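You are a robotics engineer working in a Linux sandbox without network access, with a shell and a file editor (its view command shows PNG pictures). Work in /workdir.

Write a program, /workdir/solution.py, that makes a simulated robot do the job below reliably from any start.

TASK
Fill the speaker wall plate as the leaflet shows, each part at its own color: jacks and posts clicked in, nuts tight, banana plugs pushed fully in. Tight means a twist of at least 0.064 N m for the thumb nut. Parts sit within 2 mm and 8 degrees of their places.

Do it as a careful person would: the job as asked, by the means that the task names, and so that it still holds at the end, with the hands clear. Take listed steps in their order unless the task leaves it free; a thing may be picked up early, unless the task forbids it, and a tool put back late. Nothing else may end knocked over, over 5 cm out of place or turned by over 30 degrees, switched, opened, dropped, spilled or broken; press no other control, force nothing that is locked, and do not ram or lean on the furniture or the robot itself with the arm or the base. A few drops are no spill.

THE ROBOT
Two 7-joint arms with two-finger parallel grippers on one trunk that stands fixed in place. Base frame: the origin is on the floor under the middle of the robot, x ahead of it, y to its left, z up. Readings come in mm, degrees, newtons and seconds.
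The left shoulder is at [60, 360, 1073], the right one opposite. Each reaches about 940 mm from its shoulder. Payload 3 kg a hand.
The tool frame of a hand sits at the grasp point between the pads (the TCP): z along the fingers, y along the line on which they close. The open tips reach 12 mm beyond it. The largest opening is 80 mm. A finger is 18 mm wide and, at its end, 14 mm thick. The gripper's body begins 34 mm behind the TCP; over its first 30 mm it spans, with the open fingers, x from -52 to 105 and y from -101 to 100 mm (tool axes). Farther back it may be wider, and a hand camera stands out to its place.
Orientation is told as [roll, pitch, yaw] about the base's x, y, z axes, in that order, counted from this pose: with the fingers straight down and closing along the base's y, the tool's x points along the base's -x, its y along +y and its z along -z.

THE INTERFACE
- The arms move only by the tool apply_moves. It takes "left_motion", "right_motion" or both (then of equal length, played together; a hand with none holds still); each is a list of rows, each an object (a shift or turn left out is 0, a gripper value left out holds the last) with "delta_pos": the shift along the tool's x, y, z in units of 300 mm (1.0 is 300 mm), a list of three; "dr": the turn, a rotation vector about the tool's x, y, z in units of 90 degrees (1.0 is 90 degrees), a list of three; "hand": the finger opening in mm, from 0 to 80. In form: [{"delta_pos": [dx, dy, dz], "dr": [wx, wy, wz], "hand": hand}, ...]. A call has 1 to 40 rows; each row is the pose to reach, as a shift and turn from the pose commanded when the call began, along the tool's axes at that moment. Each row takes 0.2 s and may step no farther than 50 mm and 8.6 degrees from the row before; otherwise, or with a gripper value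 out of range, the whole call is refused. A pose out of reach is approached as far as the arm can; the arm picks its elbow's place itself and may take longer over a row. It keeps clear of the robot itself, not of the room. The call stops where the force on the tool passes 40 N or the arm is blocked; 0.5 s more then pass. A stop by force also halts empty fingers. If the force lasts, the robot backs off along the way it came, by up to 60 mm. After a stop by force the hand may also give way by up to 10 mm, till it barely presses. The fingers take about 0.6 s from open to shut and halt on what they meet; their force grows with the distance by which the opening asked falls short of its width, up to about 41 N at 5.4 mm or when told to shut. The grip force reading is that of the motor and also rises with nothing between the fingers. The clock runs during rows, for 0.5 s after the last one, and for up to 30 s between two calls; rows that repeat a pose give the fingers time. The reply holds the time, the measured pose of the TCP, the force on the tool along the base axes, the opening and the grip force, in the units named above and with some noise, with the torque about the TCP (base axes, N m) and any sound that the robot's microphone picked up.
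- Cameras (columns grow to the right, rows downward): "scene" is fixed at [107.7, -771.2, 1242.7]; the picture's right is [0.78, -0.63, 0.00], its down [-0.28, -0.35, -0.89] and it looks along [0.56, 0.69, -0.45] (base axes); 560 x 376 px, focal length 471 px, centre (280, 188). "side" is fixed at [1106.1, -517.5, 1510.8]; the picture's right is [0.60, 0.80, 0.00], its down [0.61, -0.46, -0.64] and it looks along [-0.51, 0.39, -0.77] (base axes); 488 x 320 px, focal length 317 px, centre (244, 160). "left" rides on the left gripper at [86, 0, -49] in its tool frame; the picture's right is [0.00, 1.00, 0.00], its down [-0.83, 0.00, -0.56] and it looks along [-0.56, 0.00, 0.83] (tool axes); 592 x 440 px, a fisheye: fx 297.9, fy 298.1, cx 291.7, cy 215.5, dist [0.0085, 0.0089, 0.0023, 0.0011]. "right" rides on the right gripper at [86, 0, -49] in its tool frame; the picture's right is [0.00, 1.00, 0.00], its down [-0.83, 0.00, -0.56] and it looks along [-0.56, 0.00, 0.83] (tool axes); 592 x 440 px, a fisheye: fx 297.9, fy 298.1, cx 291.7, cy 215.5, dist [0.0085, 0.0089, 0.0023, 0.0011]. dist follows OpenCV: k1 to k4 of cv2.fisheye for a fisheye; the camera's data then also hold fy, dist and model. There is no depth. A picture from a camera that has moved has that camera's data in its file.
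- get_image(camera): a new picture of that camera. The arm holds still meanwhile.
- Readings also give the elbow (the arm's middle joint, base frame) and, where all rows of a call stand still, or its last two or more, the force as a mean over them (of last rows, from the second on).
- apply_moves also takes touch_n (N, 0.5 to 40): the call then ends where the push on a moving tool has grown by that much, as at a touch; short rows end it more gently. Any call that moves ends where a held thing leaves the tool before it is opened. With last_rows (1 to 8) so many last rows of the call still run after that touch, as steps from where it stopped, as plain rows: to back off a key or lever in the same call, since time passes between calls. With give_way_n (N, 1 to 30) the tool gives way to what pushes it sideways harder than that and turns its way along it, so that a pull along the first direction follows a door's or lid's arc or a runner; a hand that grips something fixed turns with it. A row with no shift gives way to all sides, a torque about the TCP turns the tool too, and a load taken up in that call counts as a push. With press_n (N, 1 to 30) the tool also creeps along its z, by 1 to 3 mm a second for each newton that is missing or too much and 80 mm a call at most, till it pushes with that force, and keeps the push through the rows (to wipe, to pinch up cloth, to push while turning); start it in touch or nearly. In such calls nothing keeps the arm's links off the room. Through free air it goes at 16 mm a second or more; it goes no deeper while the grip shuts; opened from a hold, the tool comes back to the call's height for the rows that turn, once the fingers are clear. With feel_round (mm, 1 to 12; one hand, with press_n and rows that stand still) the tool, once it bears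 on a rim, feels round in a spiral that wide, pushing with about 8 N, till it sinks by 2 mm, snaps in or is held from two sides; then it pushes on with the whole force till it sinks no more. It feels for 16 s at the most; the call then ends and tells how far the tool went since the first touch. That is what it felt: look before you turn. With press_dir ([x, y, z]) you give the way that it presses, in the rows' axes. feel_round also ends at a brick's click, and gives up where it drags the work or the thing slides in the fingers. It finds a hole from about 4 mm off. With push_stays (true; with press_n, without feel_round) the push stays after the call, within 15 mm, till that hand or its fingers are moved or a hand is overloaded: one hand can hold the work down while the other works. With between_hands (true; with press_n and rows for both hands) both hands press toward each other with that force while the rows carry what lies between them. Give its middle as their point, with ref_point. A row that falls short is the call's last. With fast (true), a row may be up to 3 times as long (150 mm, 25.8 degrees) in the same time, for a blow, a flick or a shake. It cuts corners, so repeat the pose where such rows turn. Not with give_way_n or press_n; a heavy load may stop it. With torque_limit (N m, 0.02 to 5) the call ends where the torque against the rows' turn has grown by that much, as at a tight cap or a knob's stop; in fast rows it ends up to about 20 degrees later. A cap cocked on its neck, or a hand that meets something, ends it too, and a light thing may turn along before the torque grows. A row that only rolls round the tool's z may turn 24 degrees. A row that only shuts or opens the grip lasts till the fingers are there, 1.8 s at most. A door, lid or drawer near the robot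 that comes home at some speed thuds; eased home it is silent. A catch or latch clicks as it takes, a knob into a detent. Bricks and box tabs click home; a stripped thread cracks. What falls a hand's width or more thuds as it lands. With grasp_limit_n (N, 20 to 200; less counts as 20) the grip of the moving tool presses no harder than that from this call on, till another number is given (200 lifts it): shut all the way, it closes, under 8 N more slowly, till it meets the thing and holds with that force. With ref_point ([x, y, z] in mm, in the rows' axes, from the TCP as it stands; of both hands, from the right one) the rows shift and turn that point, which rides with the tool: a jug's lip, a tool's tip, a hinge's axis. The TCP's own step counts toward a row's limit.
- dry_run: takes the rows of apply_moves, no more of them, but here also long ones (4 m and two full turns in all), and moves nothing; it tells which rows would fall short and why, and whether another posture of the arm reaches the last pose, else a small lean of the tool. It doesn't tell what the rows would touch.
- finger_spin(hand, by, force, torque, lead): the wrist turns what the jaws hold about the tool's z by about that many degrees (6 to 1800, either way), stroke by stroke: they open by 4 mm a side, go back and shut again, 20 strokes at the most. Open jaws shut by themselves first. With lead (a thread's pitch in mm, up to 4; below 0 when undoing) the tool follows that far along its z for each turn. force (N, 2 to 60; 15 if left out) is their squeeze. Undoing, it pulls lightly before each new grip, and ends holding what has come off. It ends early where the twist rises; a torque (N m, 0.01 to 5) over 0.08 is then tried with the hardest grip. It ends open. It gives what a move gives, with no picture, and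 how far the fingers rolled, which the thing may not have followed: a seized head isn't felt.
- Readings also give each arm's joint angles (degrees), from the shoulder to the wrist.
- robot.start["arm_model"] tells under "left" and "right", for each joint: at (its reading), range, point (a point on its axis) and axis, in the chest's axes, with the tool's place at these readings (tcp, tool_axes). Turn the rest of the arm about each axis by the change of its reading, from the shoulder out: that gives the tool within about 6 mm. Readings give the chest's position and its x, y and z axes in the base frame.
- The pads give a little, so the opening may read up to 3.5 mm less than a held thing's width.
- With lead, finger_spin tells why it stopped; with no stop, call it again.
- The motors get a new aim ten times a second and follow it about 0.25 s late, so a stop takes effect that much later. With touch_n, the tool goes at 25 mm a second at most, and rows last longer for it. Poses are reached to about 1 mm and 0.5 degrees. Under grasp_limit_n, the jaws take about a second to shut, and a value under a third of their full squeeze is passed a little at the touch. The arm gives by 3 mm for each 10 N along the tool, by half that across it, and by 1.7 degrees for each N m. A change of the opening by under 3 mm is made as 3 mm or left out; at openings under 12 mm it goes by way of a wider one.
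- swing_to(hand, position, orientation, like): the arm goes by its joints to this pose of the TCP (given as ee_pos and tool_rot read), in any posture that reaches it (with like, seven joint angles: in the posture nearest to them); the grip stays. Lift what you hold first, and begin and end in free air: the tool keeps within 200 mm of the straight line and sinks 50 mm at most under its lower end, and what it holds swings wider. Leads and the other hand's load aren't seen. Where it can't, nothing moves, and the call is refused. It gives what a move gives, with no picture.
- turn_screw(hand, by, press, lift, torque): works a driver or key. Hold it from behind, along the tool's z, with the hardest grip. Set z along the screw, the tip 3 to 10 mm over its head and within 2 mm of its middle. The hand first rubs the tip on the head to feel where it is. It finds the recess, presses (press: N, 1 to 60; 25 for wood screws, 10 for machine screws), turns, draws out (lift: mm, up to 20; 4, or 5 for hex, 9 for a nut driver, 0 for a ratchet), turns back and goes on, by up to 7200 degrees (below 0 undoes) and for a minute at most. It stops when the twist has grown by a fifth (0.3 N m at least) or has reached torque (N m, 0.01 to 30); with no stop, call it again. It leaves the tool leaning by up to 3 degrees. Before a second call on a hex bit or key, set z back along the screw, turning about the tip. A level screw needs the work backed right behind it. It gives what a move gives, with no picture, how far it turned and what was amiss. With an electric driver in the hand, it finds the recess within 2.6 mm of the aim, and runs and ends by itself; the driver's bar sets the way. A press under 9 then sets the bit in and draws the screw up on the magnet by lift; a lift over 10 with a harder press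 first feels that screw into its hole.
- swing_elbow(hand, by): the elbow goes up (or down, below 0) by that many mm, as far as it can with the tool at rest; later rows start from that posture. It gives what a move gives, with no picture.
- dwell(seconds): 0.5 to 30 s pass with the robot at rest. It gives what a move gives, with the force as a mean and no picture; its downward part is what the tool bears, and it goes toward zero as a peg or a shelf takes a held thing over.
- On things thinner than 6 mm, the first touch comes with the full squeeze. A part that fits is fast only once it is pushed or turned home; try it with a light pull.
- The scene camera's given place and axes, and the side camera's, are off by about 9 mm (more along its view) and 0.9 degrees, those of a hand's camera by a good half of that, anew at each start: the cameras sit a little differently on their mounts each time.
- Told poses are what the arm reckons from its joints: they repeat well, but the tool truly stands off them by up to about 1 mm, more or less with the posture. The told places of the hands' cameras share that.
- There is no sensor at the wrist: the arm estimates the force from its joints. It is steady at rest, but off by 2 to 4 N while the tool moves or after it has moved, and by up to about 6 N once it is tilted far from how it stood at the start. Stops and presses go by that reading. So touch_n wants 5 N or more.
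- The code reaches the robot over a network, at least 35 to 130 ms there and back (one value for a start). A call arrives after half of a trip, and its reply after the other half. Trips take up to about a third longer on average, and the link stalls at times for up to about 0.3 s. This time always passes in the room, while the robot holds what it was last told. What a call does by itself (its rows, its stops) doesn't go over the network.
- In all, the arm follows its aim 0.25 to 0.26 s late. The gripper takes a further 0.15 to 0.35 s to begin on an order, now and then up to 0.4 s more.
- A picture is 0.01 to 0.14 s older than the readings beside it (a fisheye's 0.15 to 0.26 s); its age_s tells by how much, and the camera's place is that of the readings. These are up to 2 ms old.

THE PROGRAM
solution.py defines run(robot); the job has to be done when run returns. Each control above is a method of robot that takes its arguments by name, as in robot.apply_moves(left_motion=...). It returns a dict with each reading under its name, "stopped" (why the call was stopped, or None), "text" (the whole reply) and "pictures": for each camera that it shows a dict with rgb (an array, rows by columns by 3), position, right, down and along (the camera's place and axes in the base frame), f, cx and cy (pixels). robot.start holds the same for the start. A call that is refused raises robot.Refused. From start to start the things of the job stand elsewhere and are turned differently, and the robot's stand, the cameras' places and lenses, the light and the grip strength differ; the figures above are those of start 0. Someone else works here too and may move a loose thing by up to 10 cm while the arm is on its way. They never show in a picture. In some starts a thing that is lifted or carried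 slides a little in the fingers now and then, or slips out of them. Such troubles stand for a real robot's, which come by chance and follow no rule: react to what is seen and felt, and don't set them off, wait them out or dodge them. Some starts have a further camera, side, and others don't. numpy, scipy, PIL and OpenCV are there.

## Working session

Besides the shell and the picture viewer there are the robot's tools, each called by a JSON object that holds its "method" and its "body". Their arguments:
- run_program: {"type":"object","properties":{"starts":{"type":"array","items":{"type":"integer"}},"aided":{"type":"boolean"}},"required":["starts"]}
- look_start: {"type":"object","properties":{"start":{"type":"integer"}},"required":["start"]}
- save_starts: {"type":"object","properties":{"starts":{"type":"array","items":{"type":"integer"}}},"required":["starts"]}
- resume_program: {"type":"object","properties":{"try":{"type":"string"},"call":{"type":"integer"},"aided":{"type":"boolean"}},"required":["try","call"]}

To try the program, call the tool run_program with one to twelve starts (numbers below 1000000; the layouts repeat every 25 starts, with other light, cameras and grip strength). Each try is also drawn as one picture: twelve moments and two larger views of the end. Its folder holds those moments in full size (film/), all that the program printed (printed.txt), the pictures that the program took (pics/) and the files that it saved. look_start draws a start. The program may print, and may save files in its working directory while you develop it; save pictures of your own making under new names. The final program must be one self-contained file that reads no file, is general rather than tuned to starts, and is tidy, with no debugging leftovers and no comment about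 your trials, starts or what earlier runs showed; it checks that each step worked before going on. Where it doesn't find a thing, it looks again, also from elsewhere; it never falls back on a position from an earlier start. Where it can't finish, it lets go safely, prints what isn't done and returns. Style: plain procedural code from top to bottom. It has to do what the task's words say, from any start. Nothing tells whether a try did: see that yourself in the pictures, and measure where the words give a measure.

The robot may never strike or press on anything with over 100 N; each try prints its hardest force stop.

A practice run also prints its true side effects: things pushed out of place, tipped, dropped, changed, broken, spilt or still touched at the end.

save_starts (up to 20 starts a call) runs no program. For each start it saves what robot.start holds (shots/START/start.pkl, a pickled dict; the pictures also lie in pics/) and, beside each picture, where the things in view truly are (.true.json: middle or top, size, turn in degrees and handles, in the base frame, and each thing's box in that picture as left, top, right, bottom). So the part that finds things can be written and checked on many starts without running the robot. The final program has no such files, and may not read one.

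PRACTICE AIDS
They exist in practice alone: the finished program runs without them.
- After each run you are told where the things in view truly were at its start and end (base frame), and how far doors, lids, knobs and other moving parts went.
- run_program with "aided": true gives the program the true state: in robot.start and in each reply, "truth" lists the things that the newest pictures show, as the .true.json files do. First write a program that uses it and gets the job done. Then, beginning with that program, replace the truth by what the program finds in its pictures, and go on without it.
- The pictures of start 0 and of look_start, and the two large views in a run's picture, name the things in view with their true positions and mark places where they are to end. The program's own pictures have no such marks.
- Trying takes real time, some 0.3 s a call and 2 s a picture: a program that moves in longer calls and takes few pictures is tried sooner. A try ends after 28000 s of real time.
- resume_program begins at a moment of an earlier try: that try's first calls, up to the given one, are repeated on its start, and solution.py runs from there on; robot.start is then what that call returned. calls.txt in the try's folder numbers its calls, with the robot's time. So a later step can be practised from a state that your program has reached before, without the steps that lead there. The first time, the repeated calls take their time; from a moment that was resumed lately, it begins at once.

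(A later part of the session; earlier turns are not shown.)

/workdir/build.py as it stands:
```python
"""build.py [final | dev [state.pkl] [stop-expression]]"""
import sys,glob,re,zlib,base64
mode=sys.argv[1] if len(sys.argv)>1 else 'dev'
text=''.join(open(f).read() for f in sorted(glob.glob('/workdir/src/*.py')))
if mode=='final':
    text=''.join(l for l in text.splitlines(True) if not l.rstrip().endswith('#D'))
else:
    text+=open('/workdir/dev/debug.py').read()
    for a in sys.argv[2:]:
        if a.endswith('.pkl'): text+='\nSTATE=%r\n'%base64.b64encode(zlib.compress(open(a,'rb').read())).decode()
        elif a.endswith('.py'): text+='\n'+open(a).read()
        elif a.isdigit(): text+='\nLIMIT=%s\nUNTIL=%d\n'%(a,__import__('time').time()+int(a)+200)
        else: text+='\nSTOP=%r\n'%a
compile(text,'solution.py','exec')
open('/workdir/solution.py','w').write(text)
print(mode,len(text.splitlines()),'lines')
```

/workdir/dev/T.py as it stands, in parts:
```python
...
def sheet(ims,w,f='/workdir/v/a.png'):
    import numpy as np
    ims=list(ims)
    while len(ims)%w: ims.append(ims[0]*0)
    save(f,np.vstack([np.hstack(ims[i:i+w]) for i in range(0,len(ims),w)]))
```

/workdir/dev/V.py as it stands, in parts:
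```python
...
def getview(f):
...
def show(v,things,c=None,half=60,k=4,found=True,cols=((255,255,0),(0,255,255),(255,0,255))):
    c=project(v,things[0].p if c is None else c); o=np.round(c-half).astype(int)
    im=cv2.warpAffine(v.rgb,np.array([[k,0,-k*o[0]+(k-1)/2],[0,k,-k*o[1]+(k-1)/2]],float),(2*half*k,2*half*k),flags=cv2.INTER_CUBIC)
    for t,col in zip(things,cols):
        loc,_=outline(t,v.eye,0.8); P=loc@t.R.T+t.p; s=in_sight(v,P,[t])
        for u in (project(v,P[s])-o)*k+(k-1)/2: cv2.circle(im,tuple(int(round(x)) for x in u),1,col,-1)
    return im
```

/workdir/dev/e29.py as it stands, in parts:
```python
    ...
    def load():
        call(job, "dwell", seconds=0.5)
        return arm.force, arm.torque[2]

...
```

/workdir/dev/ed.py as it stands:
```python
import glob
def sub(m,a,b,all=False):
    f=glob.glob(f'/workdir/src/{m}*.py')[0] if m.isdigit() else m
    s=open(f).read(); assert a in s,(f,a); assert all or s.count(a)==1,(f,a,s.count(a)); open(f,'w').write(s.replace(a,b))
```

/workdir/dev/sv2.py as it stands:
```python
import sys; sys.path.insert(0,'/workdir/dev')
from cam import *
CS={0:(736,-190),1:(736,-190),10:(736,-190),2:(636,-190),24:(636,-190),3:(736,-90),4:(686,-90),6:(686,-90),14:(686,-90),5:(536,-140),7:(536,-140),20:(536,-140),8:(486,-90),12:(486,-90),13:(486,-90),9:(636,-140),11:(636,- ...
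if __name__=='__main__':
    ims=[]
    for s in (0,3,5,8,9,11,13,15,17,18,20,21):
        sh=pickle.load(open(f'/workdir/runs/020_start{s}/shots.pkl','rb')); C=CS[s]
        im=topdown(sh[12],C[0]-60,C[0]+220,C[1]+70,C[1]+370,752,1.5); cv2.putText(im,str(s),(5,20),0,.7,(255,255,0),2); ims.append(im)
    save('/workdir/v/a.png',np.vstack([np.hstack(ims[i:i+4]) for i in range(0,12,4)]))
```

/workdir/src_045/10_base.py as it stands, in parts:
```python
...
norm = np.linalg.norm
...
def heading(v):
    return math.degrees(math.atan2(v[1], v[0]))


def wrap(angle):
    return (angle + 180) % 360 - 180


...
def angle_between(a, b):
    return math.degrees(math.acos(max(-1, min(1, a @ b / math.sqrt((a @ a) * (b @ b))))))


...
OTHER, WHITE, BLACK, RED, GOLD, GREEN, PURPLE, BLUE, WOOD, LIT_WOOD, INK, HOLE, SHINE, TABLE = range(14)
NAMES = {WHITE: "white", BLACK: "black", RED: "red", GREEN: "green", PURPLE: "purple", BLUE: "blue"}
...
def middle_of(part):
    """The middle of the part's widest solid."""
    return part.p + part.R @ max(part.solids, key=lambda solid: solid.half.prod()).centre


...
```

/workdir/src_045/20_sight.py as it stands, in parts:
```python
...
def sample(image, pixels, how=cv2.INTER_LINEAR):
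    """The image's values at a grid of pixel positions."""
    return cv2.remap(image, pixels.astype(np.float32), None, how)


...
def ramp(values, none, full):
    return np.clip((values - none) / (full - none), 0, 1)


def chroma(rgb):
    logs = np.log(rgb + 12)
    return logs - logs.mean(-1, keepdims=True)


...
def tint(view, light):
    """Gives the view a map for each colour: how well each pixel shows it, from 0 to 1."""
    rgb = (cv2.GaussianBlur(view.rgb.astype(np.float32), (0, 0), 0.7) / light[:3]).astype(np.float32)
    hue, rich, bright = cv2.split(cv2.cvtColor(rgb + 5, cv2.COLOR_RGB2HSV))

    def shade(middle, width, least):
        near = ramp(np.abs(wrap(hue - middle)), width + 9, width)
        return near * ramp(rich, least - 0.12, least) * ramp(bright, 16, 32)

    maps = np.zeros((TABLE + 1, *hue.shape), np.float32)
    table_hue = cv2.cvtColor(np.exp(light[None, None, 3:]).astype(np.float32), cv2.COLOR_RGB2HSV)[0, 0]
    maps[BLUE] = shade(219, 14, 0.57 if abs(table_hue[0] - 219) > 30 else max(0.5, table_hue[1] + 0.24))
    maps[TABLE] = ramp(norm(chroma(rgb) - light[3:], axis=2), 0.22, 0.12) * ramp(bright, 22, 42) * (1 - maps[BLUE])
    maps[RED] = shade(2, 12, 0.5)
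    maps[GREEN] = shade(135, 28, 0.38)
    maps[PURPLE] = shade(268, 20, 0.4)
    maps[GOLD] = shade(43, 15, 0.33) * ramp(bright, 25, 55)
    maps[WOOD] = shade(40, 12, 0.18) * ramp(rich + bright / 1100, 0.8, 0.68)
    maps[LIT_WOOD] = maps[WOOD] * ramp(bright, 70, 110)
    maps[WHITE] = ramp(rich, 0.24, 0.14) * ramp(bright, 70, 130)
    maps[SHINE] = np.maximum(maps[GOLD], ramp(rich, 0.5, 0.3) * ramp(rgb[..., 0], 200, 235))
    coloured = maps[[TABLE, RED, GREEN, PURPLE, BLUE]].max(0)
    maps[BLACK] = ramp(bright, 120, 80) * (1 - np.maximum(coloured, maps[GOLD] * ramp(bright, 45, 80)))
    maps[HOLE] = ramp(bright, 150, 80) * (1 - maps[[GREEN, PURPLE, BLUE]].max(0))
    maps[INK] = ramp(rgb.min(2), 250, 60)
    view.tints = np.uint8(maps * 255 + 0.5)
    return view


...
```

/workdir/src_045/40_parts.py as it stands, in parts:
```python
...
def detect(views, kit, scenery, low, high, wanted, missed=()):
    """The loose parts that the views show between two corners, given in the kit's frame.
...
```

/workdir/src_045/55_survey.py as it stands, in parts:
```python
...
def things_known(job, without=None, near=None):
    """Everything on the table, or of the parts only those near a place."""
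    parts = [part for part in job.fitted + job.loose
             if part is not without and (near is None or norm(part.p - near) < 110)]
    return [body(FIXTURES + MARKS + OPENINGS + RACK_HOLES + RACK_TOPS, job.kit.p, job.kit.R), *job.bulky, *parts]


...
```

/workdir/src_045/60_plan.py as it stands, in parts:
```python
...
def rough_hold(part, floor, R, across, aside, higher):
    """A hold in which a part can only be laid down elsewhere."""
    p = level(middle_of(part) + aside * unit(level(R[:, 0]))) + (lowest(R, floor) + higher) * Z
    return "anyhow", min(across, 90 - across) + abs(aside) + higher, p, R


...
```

```bash
cd /workdir/dev && sed -n 40,80p V.py; cat T.py | head -40; cat z1.py; ls ../runs/045_start213/v00[89]* ../runs/045_start213/v029*
```

```text
import sys,pickle,time,glob; sys.path.insert(0,'/workdir/dev')
from sv2 import CS
from cam import save
def load(*names):
    g=sys._getframe(1).f_globals
    for f in sorted(glob.glob('/workdir/src/*.py')):
        if not names or any(f.split('/')[-1].startswith(n) for n in names): exec(compile(open(f).read(),f,'exec'),g)
    g['np'].set_printoptions(precision=2,suppress=True,linewidth=200)
S12=(0,3,5,8,9,11,13,15,17,18,20,21)
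def shots(s): return pickle.load(open(f'/workdir/runs/020_start{s}/shots.pkl','rb'))
def truth(s): return pickle.load(open(f'/workdir/runs/020_start{s}/start.pkl','rb'))['truth']
def sheet(ims,w,f='/workdir/v/a.png'):
    import numpy as np
    ims=list(ims)
    while len(ims)%w: ims.append(ims[0]*0)
    save(f,np.vstack([np.hstack(ims[i:i+w]) for i in range(0,len(ims),w)]))
from V import *
import os
D='/workdir/runs/042_start171'
ss=sorted(int(f[1:5]) for f in os.listdir(D) if f[0]=='s' and f.endswith('pkl') and f[1].isdigit())
vs=sorted(int(f[1:5]) for f in os.listdir(D) if f[0]=='v' and f.endswith('pkl'))
ims=[]
for lo,hi,s in ((0,53,53),(415,449,449),(457,492,492)):
    job=pickle.load(open(f'{D}/s{s:04d}.pkl','rb'))
    views=[]
    for k in vs:
        if lo<=k<=hi:
            v=getview(f'{D}/v{k:04d}.pkl'); a=next(a for a in job.arms if a.name==v.arm.name)
            views.append(tint(corrected(v,a.correction),a.light))
    job.loose=[]
    sc=things_known(job)
    c=np.array([652,147,749.])
    near=closest_views(views,c+6*Z,sc)
    mid=((c-job.kit.p)@job.kit.R)[:2]
    found=detect(views,job.kit,sc,mid-25,mid+25,parts_needed(job))
    d=lambda p:"%s %s %s tilt %.0f head %.0f support %.0f share %.2f match %.2f"%(NAMES[p.colour],p.kind,np.round((p.p-job.kit.p)@job.kit.R,0),angle_between(Z,p.R[:,2]),heading(p.R[:,2]),p.support,p.share,getattr(p,'match',-1))
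    for g,n in detect.guesses: print('guess',d(g))
    for p in detect.all: print('all',d(p))
    for p in found: print('found',d(p))
    for yaw in (95,-85):
        R=turn(yaw*Z)@turn(90*Y); t=part_at('post',BLACK,c-0.5*R[:,2]-0.4*Z,R)
        t=refine(t,near,job.kit,sc); t=weigh([t],near,job.kit,sc,0)[0]; print('true',d(t))
    ims+=[show(v,[],c=c,half=45,k=4) for v in near]
sheet(ims,3)
../runs/045_start213/v0089.pkl
../runs/045_start213/v0091.pkl
../runs/045_start213/v0095.pkl
../runs/045_start213/v0097.pkl
../runs/045_start213/v0293.pkl
../runs/045_start213/v0295.pkl
```

```bash
cd /workdir/dev && cat > z7.py <<'EOF'
from V import *
D='/workdir/runs/'+sys.argv[1]
import os
ss=sorted(int(f[1:5]) for f in os.listdir(D) if f[0]=='s' and f.endswith('pkl') and f[1].isdigit())
ims=[]
for k in map(int,sys.argv[4:]):
    job=pickle.load(open(f'{D}/s{max(s for s in ss if s<k-2):04d}.pkl','rb'))
    views=[getview(f'{D}/v{j:04d}.pkl') for j in (k-2,k)]
    part=min((p for p in job.loose if p.kind==sys.argv[2] and NAMES[p.colour]==sys.argv[3]),key=lambda p:norm(p.p-views[1].arm.p))
    job.loose=[p for p in job.loose if p is not part]
    mid=((middle_of(part)-job.kit.p)@job.kit.R)[:2]
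    found=detect(views,job.kit,things_known(job,near=part.p),mid-16,mid+16,[(part.kind,part.colour)])
    d=lambda p:"%s %s %s tilt %.0f head %.0f support %.0f share %.2f match %.2f"%(NAMES[p.colour],p.kind,np.round((p.p-job.kit.p)@job.kit.R,0),angle_between(Z,p.R[:,2]),heading(p.R[:,2]),p.support,p.share,getattr(p,'match',-1))
    print(k,'known',d(part), views[0].arm.light)
    for g,n in detect.guesses: print('guess',d(g),len(n))
    for p in found: print('found',d(p))
    for v in views:
        ims.append(show(v,[],c=part.p,half=60,k=3))
        w=Record(**{**vars(v),'rgb':np.dstack([v.tints[TABLE],v.tints[BLACK]//2,v.tints[part.colour]])})
        ims.append(show(w,[part],c=part.p,half=60,k=3))
sheet(ims,4)
EOF
python3 z7.py 045_start213 jack blue 91 295
```

```text
91 known blue jack [ 75. 135.  10.] tilt 83 head -94 support 460 share 0.83 match 0.38 [ 0.98  1.    1.02 -0.17 -0.    0.18]
guess blue jack [ 76. 134.   8.] tilt 180 head 0 support 184 share 0.34 match -1.00 2
guess blue jack [ 76. 133.   8.] tilt 180 head 30 support 181 share 0.35 match -1.00 2
found blue jack [ 76. 133.   8.] tilt 180 head 158 support 166 share 0.30 match 0.19
295 known blue jack [ 75. 135.  10.] tilt 84 head -94 support 479 share 0.88 match 0.53 [ 0.98  1.    1.02 -0.17 -0.    0.18]
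guess blue jack [ 75. 134.   8.] tilt 180 head 0 support 216 share 0.41 match -1.00 2
guess blue jack [ 75. 133.   8.] tilt 180 head 30 support 184 share 0.35 match -1.00 2
found blue jack [ 76. 134.  10.] tilt 87 head -95 support 163 share 0.32 match 0.35
```

View /workdir/v/a.png

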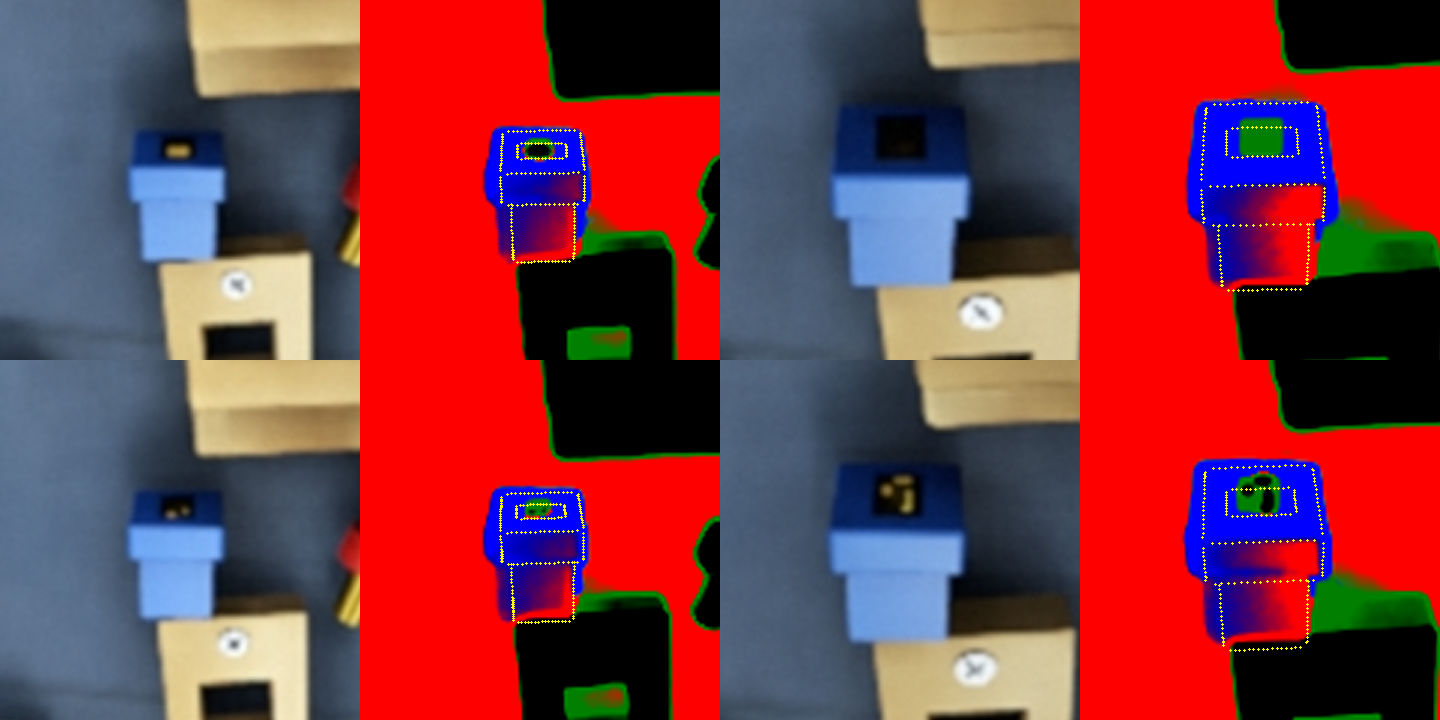

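```bash
cd /workdir/dev && cat r4.py; cat > z8.py <<'EOF'
from V import *
import random
random.seed(1)
fs=[]
for D in glob.glob('/workdir/runs/04[025]_start*'):
    v=sorted(glob.glob(D+'/v*.pkl'))[8:]
    fs+=random.sample(v,min(len(v),22))
fs+=['/workdir/runs/045_start213/v0091.pkl','/workdir/runs/045_start213/v0089.pkl']
def work(f):
    v=getview(f); light=v.arm.light
    rgb=(cv2.GaussianBlur(v.rgb.astype(np.float32),(0,0),0.7)/light[:3]).astype(np.float32)
    hue,rich,bright=cv2.split(cv2.cvtColor(rgb+5,cv2.COLOR_RGB2HSV))
    th,tr,_=cv2.cvtColor(np.exp(light[None,None,3:]).astype(np.float32),cv2.COLOR_RGB2HSV)[0,0]
    like=ramp(norm(chroma(rgb)-light[3:],axis=2),0.22,0.12)*ramp(bright,22,42)
    mean=np.average(bright,weights=like+1e-6)
    least=tr+0.1
    new=ramp(np.abs(wrap(hue-219)),23,14)*ramp(rich,least-0.12,least)*ramp(bright/mean,1.5,1.8)
    gain=np.maximum(new-v.tints[BLUE]/255,0)
    b=cv2.blur(gain.astype(np.float32),(9,9)); at=np.unravel_index(b.argmax(),b.shape)
    o=np.array(at[::-1])-40
    M=np.array([[1.5,0,-1.5*o[0]],[0,1.5,-1.5*o[1]]],float)
    im=np.hstack([cv2.warpAffine(a,M,(120,120)) for a in (v.rgb,np.uint8(np.dstack([gain*255]*3)))])
    return float(b.max()),float(gain.sum()),f,mean,tr,th,im
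from multiprocessing import Pool
with Pool(8) as P: R=P.map(work,fs)
R.sort(key=lambda r:-r[1])
print(len(R),np.percentile([r[3] for r in R],[0,5,50,95,100]),np.percentile([r[4] for r in R],[0,5,50,95,100]),np.percentile([r[5] for r in R],[0,5,50,95,100]))
for r in R[:40]: print('%.2f %.0f'%r[:2],r[2][14:],'%.0f %.2f'%r[3:5])
sheet([r[6] for r in R[:60]],5)
EOF
nproc; time python3 z8.py
```

```text
from V import *
import re,sys,os
from multiprocessing import Pool
exec(open('r2.py').read().split('for run in sys.argv')[0])
def work(run):
    res=[]
    vs=sorted(int(f[1:5]) for f in os.listdir(f'/workdir/runs/{run}') if f[0]=='v' and f.endswith('pkl'))
    for state,opt,old,n in cases(run):
        if opt[1] in('plug',): continue
        job=pickle.load(open(f'/workdir/runs/{run}/s{state:04d}.pkl','rb'))
        job.failures=[]
        views=[getview(f'/workdir/runs/{run}/v{k:04d}.pkl') for k in vs if state<k<=n][-2:]
        part=min((p for p in job.loose if p.kind==opt[1] and NAMES[p.colour]==opt[0]),key=lambda p:norm(p.p-opt[2]))
        find_again.__globals__["note_parts"]=lambda *a:None
        try: got=find_again(job,part,views)
        except Setback as e: res.append((run,n,opt[1],old,None,None)); continue
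        res.append((run,n,opt[1],old,((got.p-job.kit.p)@job.kit.R,angle_between(Z,got.R[:,2])),[(m,angle_between(Z,r.R[:,2]),heading(r.R[:,2]),r.support,r.share,r.match) for m,r in got.rivals]))
    return res
runs=sorted(d for d in os.listdir('/workdir/runs') if d.startswith(tuple(sys.argv[1:])))
with Pool(os.cpu_count()) as P: R=sum(P.map(work,runs,1),[])
pickle.dump(R,open('r4.pkl','wb'))
for run,n,kind,old,got,riv in R:
    m=re.search(r'\[(.*?)\] tilt (\d+)',old[0]); p=np.array([float(x) for x in m[1].split()])
    if got is None or norm(got[0]-p)>1.5 or abs(got[1]-float(m[2]))>10: print(run,n,old[0][:110],'NEW',got)
print(len(R))
2
794 [ 79.7  104.82 135.32 170.89 202.05] [0.2  0.24 0.3  0.34 0.36] [210.79 213.31 215.51 218.16 222.85]
0.92 997 040_start128/v0303.pkl 120 0.30
0.98 860 045_start211/v0271.pkl 122 0.28
0.99 825 040_start138/v0092.pkl 139 0.31
1.00 818 045_start213/v0091.pkl 109 0.29
0.97 807 042_start172/v0279.pkl 109 0.29
0.91 685 040_start136/v0226.pkl 112 0.31
0.87 636 040_start131/v0651.pkl 124 0.31
0.68 552 040_start140/v0768.pkl 115 0.33
0.70 513 042_start170/v0564.pkl 121 0.32
0.78 501 045_start208/v0762.pkl 136 0.30
0.84 470 045_start208/v0333.pkl 143 0.30
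0.23 463 040_start137/v0231.pkl 93 0.28
0.74 463 040_start140/v0780.pkl 104 0.33
0.35 458 042_start154/v0194.pkl 81 0.26
0.59 451 045_start203/v0309.pkl 134 0.31
0.68 451 045_start211/v0531.pkl 124 0.28
0.70 438 045_start208/v0080.pkl 143 0.30
0.72 437 045_start211/v0540.pkl 119 0.28
0.88 403 045_start213/v0203.pkl 113 0.29
0.52 398 042_start155/v0701.pkl 111 0.30
0.57 398 040_start125/v0560.pkl 118 0.30
0.22 397 042_start162/v0412.pkl 106 0.29
0.86 391 045_start213/v0089.pkl 118 0.29
0.86 391 045_start213/v0089.pkl 118 0.29
0.48 371 045_start207/v0299.pkl 116 0.32
0.62 368 040_start138/v0059.pkl 142 0.30
0.84 343 045_start213/v0293.pkl 122 0.29
0.61 341 042_start170/v0288.pkl 102 0.34
0.38 318 040_start137/v0638.pkl 110 0.28
0.15 317 040_start131/v0332.pkl 100 0.32
0.35 278 040_start134/v0757.pkl 106 0.30
0.43 275 045_start200/v0744.pkl 131 0.33
0.25 274 042_start163/v0252.pkl 91 0.33
0.53 259 040_start128/v0952.pkl 151 0.30
0.38 237 045_start208/v0305.pkl 137 0.30
0.73 235 045_start208/v0268.pkl 129 0.30
0.50 230 042_start172/v0790.pkl 128 0.29
0.62 215 042_start155/v1104.pkl 124 0.32
0.20 214 042_start154/v0183.pkl 87 0.26
0.33 206 042_start151/v0363.pkl 161 0.36
real	1m5.933s
user	2m0.030s
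sys	0m8.454s
```

View /workdir/v/a.png

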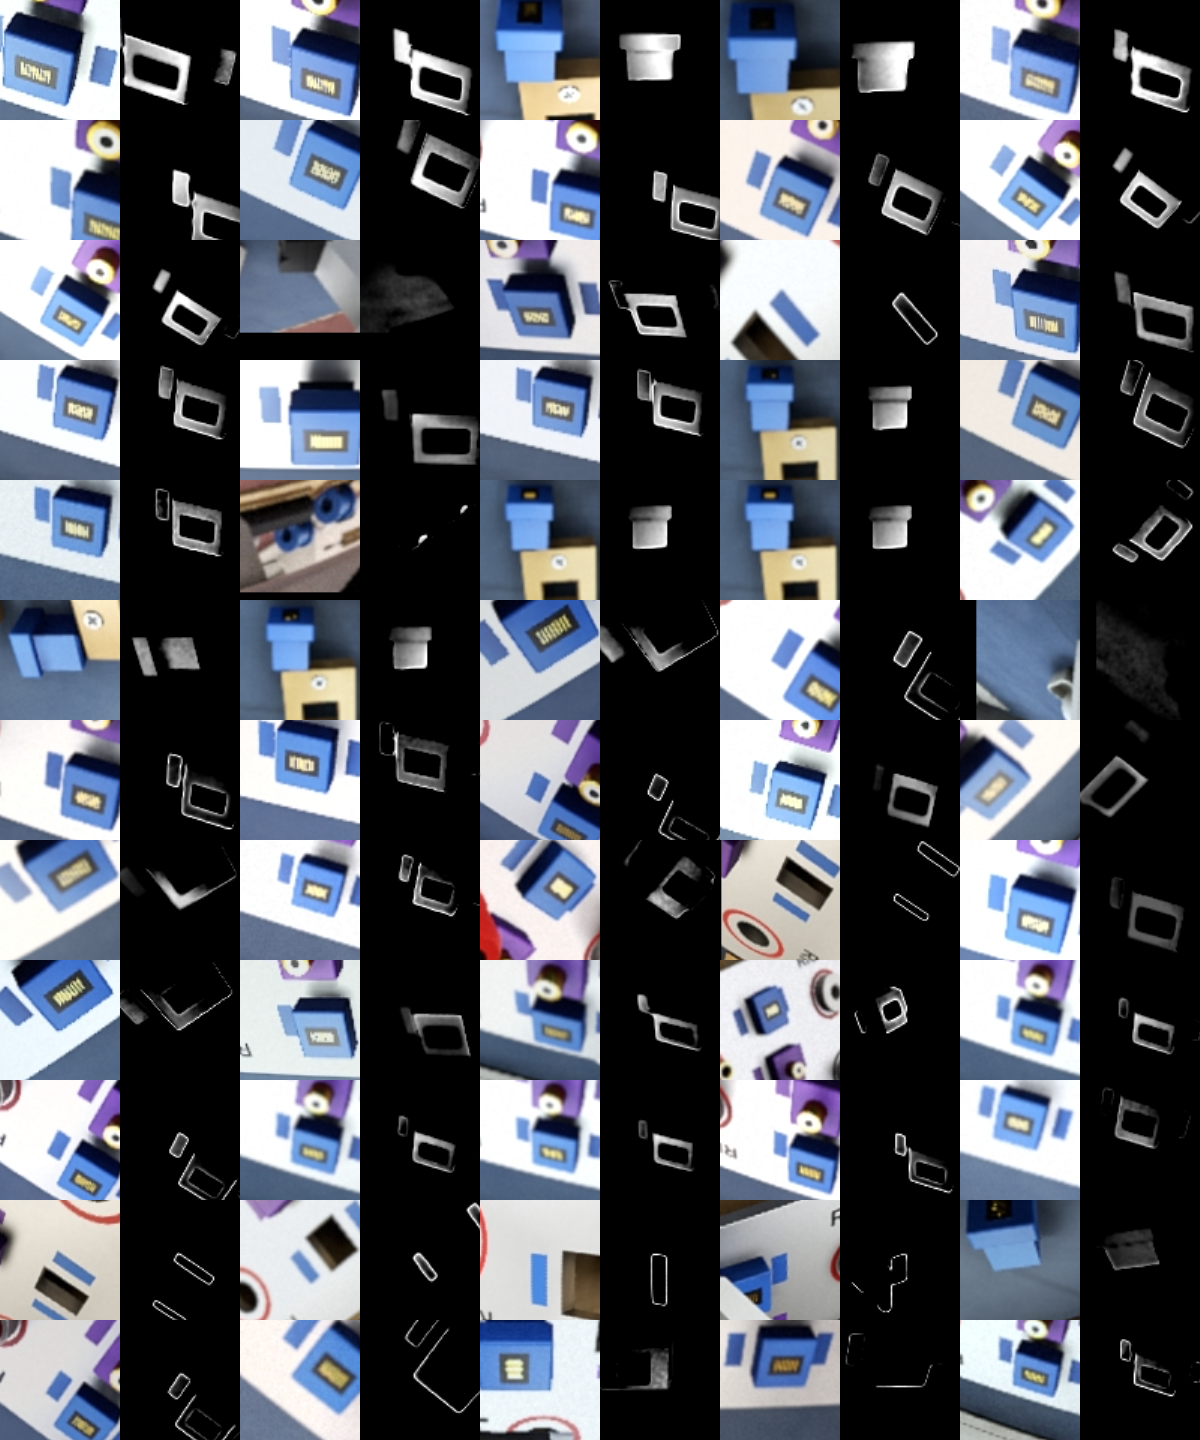

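```bash
cd /workdir && cat > dev/e34.py <<'EOF'
import sys
sys.path.insert(0,'/workdir/dev')
from ed import sub
sub('20','''    maps = np.zeros((TABLE + 1, *hue.shape), np.float32)
    table_hue = cv2.cvtColor(np.exp(light[None, None, 3:]).astype(np.float32), cv2.COLOR_RGB2HSV)[0, 0]
    maps[BLUE] = shade(219, 14, 0.57 if abs(table_hue[0] - 219) > 30 else max(0.5, table_hue[1] + 0.24))
    maps[TABLE] = ramp(norm(chroma(rgb) - light[3:], axis=2), 0.22, 0.12) * ramp(bright, 22, 42) * (1 - maps[BLUE])
''','''    table_hue, table_rich, _ = cv2.cvtColor(np.exp(light[None, None, 3:]).astype(np.float32), cv2.COLOR_RGB2HSV)[0, 0]
    dull_blue = table_rich if abs(table_hue - 219) <= 30 else 0.33
    like_table = ramp(norm(chroma(rgb) - light[3:], axis=2), 0.22, 0.12) * ramp(bright, 22, 42)
    glare = ramp(bright / np.average(bright, weights=like_table + 1e-6), 1.5, 1.8)

    maps = np.zeros((TABLE + 1, *hue.shape), np.float32)
    maps[BLUE] = np.maximum(shade(219, 14, max(0.5, dull_blue + 0.24)), glare * shade(219, 14, dull_blue + 0.1))
    maps[TABLE] = like_table * (1 - maps[BLUE])
''')
sub('60','''    return "anyhow", min(across, 90 - across) + abs(aside) + higher, p, R
''','''    glancing = max(0, higher - 5) * across / 15  # high up and lengthwise, the pads miss the part's thin end
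    return "anyhow", min(across, 90 - across) + abs(aside) + higher + glancing, p, R
''')
EOF
python3 dev/e34.py; cd dev; python3 z7.py 045_start213 jack blue 91 205 250 295; sed "s/if opt\[1\] in('plug',): continue/if opt[0]!='blue': continue/" r4.py > r5.py; time python3 r5.py 040 042 045; python3 - <<'EOF'
import pickle,numpy as np,re
R=pickle.load(open('r4.pkl','rb'))
o=[];n=[]
for run,k,kind,old,got,riv in R:
    m=re.search(r'share (\S+) match (\S+)',old[0])
    if riv:
        b=max(riv); o.append((float(m[1]),float(m[2]))); n.append(b[4:6])
o=np.array(o);n=np.array(n); print(o.mean(0),n.mean(0),o.sum(1).min(),n.sum(1).min(),np.sort((n-o).sum(1))[:5])
EOF
```

```text
91 known blue jack [ 75. 135.  10.] tilt 83 head -94 support 460 share 0.83 match 0.38 [ 0.98  1.    1.02 -0.17 -0.    0.18]
guess blue jack [ 76. 134.  10.] tilt 84 head -90 support 431 share 0.86 match -1.00 2
found blue jack [ 74. 134.  10.] tilt 85 head -93 support 397 share 0.76 match 0.33
205 known blue jack [ 75. 135.  10.] tilt 85 head -94 support 456 share 0.85 match 0.39 [ 0.98  1.    1.02 -0.17 -0.    0.18]
guess blue jack [ 75. 133.  10.] tilt 84 head -90 support 428 share 0.90 match -1.00 2
found blue jack [ 74. 134.  10.] tilt 88 head -93 support 385 share 0.75 match 0.35
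250 known blue jack [ 75. 135.  10.] tilt 82 head -94 support 426 share 0.82 match 0.46 [ 0.98  1.    1.02 -0.17 -0.    0.18]
guess blue jack [ 75. 133.  10.] tilt 84 head -90 support 428 share 0.90 match -1.00 2
found blue jack [ 74. 134.  10.] tilt 86 head -93 support 382 share 0.74 match 0.35
295 known blue jack [ 75. 135.  10.] tilt 84 head -94 support 479 share 0.88 match 0.53 [ 0.98  1.    1.02 -0.17 -0.    0.18]
guess blue jack [ 76. 135.  10.] tilt 84 head -90 support 424 share 0.87 match -1.00 2
found blue jack [ 74. 134.  10.] tilt 87 head -93 support 396 share 0.76 match 0.43
040_start138 92 again white bushing [-43.9  35.5  55.1] tilt 90 head -133 share 0.63 match 0.21  NEW (array([ 76.08, 133.81,  10.25]), 86.63743957293966)
042_start163 90 again blue jack [ 76.5 133.6  10.2] tilt 88 head -95 share 0.39 match 0.38  NEW (array([ 74.16, 133.47,  10.21]), 87.14553060813563)
045_start213 91 again white bushing [-48.4  33.4  50.7] tilt 0 head 0 share 0.65 match 0.32  NEW (array([ 73.92, 133.55,  10.26]), 85.09607018675572)
045_start213 205 again white bushing [-48.2  33.5  50.7] tilt 0 head -0 share 0.65 match 0.29  NEW (array([ 73.71, 134.38,  10.25]), 88.0665209992489)
045_start213 250 again white bushing [-47.7  33.6  50.7] tilt 0 head -0 share 0.63 match 0.36  NEW (array([ 73.84, 133.84,  10.3 ]), 86.0887705685755)
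045_start213 295 again blue jack [ 76.1 134.3  10.2] tilt 87 head -95 share 0.32 match 0.35  NEW (array([ 73.84, 134.46,  10.22]), 87.02603694311964)
74
[0.80972973 0.47108108] [0.83299676 0.4761593 ] 0.6699999999999999 0.8446198307486291 [-0.02398513 -0.00838833 -0.00798932 -0.00732334 -0.00663078]
real	0m28.404s
user	0m53.562s
sys	0m0.976s
```

```bash
cd /workdir && cat > dev/e35.py <<'EOF'
import sys
sys.path.insert(0,'/workdir/dev')
from ed import sub
sub('90','''        print("Not done: the plate could not be measured.")
''','''        print("Not done: the plate could not be measured.")
    elif not job.goals:
        print("Done: all parts are in and fast.")
''')
EOF
python3 dev/e35.py; python3 build.py final; python3 dev/unused.py; awk 'length>120' solution.py; grep -n "#D\|note(\|_tb\|truth\|open(" solution.py; python3 -c "import solution"; cp -r src src_046; cp solution.py final_046.py; tail -48 solution.py; grep -n "#" solution.py | grep -v "# ----" | cut -c1-150
```

```text
final 2025 lines
unused top ['run'] dups []
unread fields []
                note_in(job, goal)  # it may have fallen into its hole, which a touch will tell
    for goal in job.goals:
        if goal.part:
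            return fasten(job, goal)
    if due_parts(job) and not job.stale:
        return take(job, due_parts(job))
    survey(job)
    if not due_parts(job):
        due = [goal for goal in job.goals if goal.kind == job.goals[0].kind]
        goal = due[job.surveys % len(due)]
        note_in(job, goal)  # it may sit in its hole unseen
        raise Setback(f"no loose {NAMES[goal.colour]} {goal.kind} is to be seen")


def clear_hands(job):
    for arm in job.arms:
        for step in ([set_down] if arm.held else []) + [park]:
            try:
                step(job, arm)
            except (Setback, job.robot.Refused) as setback:
                print(setback)


def run(robot):
    job = new_job(robot)
    steps, setbacks, fewest = 0, 0, math.inf
    while job.goals != [] and steps < PATIENCE:
        steps += 1
        try:
            next_step(job)
        except (Setback, robot.Refused, ValueError) as setback:  # a fit with nothing to go on gives a ValueError
            print(setback)
            setbacks += 1
            job.tangled |= setbacks % 4 == 0
            for arm in job.arms:
                if arm.held and setbacks % 3 == 0:
                    arm.held.then = "move"
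        if job.goals is not None and len(job.goals) < fewest:
            steps, setbacks, fewest = 0, 0, len(job.goals)
        job.doubt = 3 * setbacks + max(0, steps - 7)
    if job.kit:
        clear_hands(job)
    if job.goals is None:
        print("Not done: the plate could not be measured.")
    elif not job.goals:
        print("Done: all parts are in and fast.")
    for goal in job.goals or ():
        print(f"Not done: the {NAMES[goal.colour]} {goal.kind} at {goal.hole}.")
94:# The kit, in its own frame: the origin is on the table under the middle of the plate.
116:KIT_BULK = FIXTURES + [box(0, PLATE_TOP, 57, 81.5, WHITE, 4)]  # no hand goes under the plate
144:# The kinds of parts, in the leaflet's order. A part's origin lies on its axis, at the shoulder on which
145:# it rests when it is home, and z points to its top.
146:#   tilts: how it can rest on the table.     in_rack: the origin's height when it stands in its rack.
147:#   neck, waist: fingers hold it above the neck to put it in, and below the waist to hand it over.
148:#   seat: the origin's height over the plate when it is home. Counted from there, it meets its opening
149:#   at entry, is safely in at inside, and slides down to rest without force.
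224:TIP = 12.3  # how far the finger tips reach beyond the tool point
225:PAD = 9  # half the width of a finger
226:WRIST = 207  # how far the wrist lies behind the tool point
511:        above += 8 * (np.indices(above.shape).sum(0) % 2)  # keeps blank areas from matching
807:CRUISE = 180  # the tool point's height over the table on its way
808:LOWEST_CARRY = 45  # a carried part stays this high over the table,
809:HEADROOM = 14  # and this far from all else
811:TIGHTEST_FOLD = 290  # nearer to the shoulder than this, the wrist may get stuck on its way up
813:STIFFNESS = 2.0  # N for each mm that the aim lies beyond a blocked tool
1100:# Places for the tool, in the kit's frame: x, y, height and the wrist's twist.
1255:STEEPEST_FIT = 21  # how far the tool may lean while it puts a part in
1256:DETOUR = 32  # the cost of laying a part down on the way, in the scale on which holds are compared
1307:    glancing = max(0, higher - 5) * across / 15  # high up and lengthwise, the pads miss the part's thin end
1387:        if held.R[0, 2] > -0.5:  # it can be stood up without the hand's camera meeting the table
1434:        cost += 15 * np.clip(passed - width - 0.7, 0, 5)  # the pads meet the part with their rims
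1564:    roomy_place = np.array([max(place[0], 540), 130 * side[1], job.kit.p[2] + 200])  # for the wrist to lean over
1626:TIGHT = 0.064  # N m
1627:TIGHT_MARGIN = 0.05  # the reading is noisy, so a nut's twists have to pass TIGHT by this much in all
1826:    return 0 if job.sounds[heard:] else twist, p + relief  # a post that pops and snaps back spoils the reading
1919:        if job.goals[0].kind == "plug":  # the grip may turn the nut
1926:PATIENCE = 36  # how many steps one part may take
1978:                note_in(job, goal)  # it may have fallen into its hole, which a touch will tell
1988:        note_in(job, goal)  # it may sit in its hole unseen
2008:        except (Setback, robot.Refused, ValueError) as setback:  # a fit with nothing to go on gives a ValueError
```

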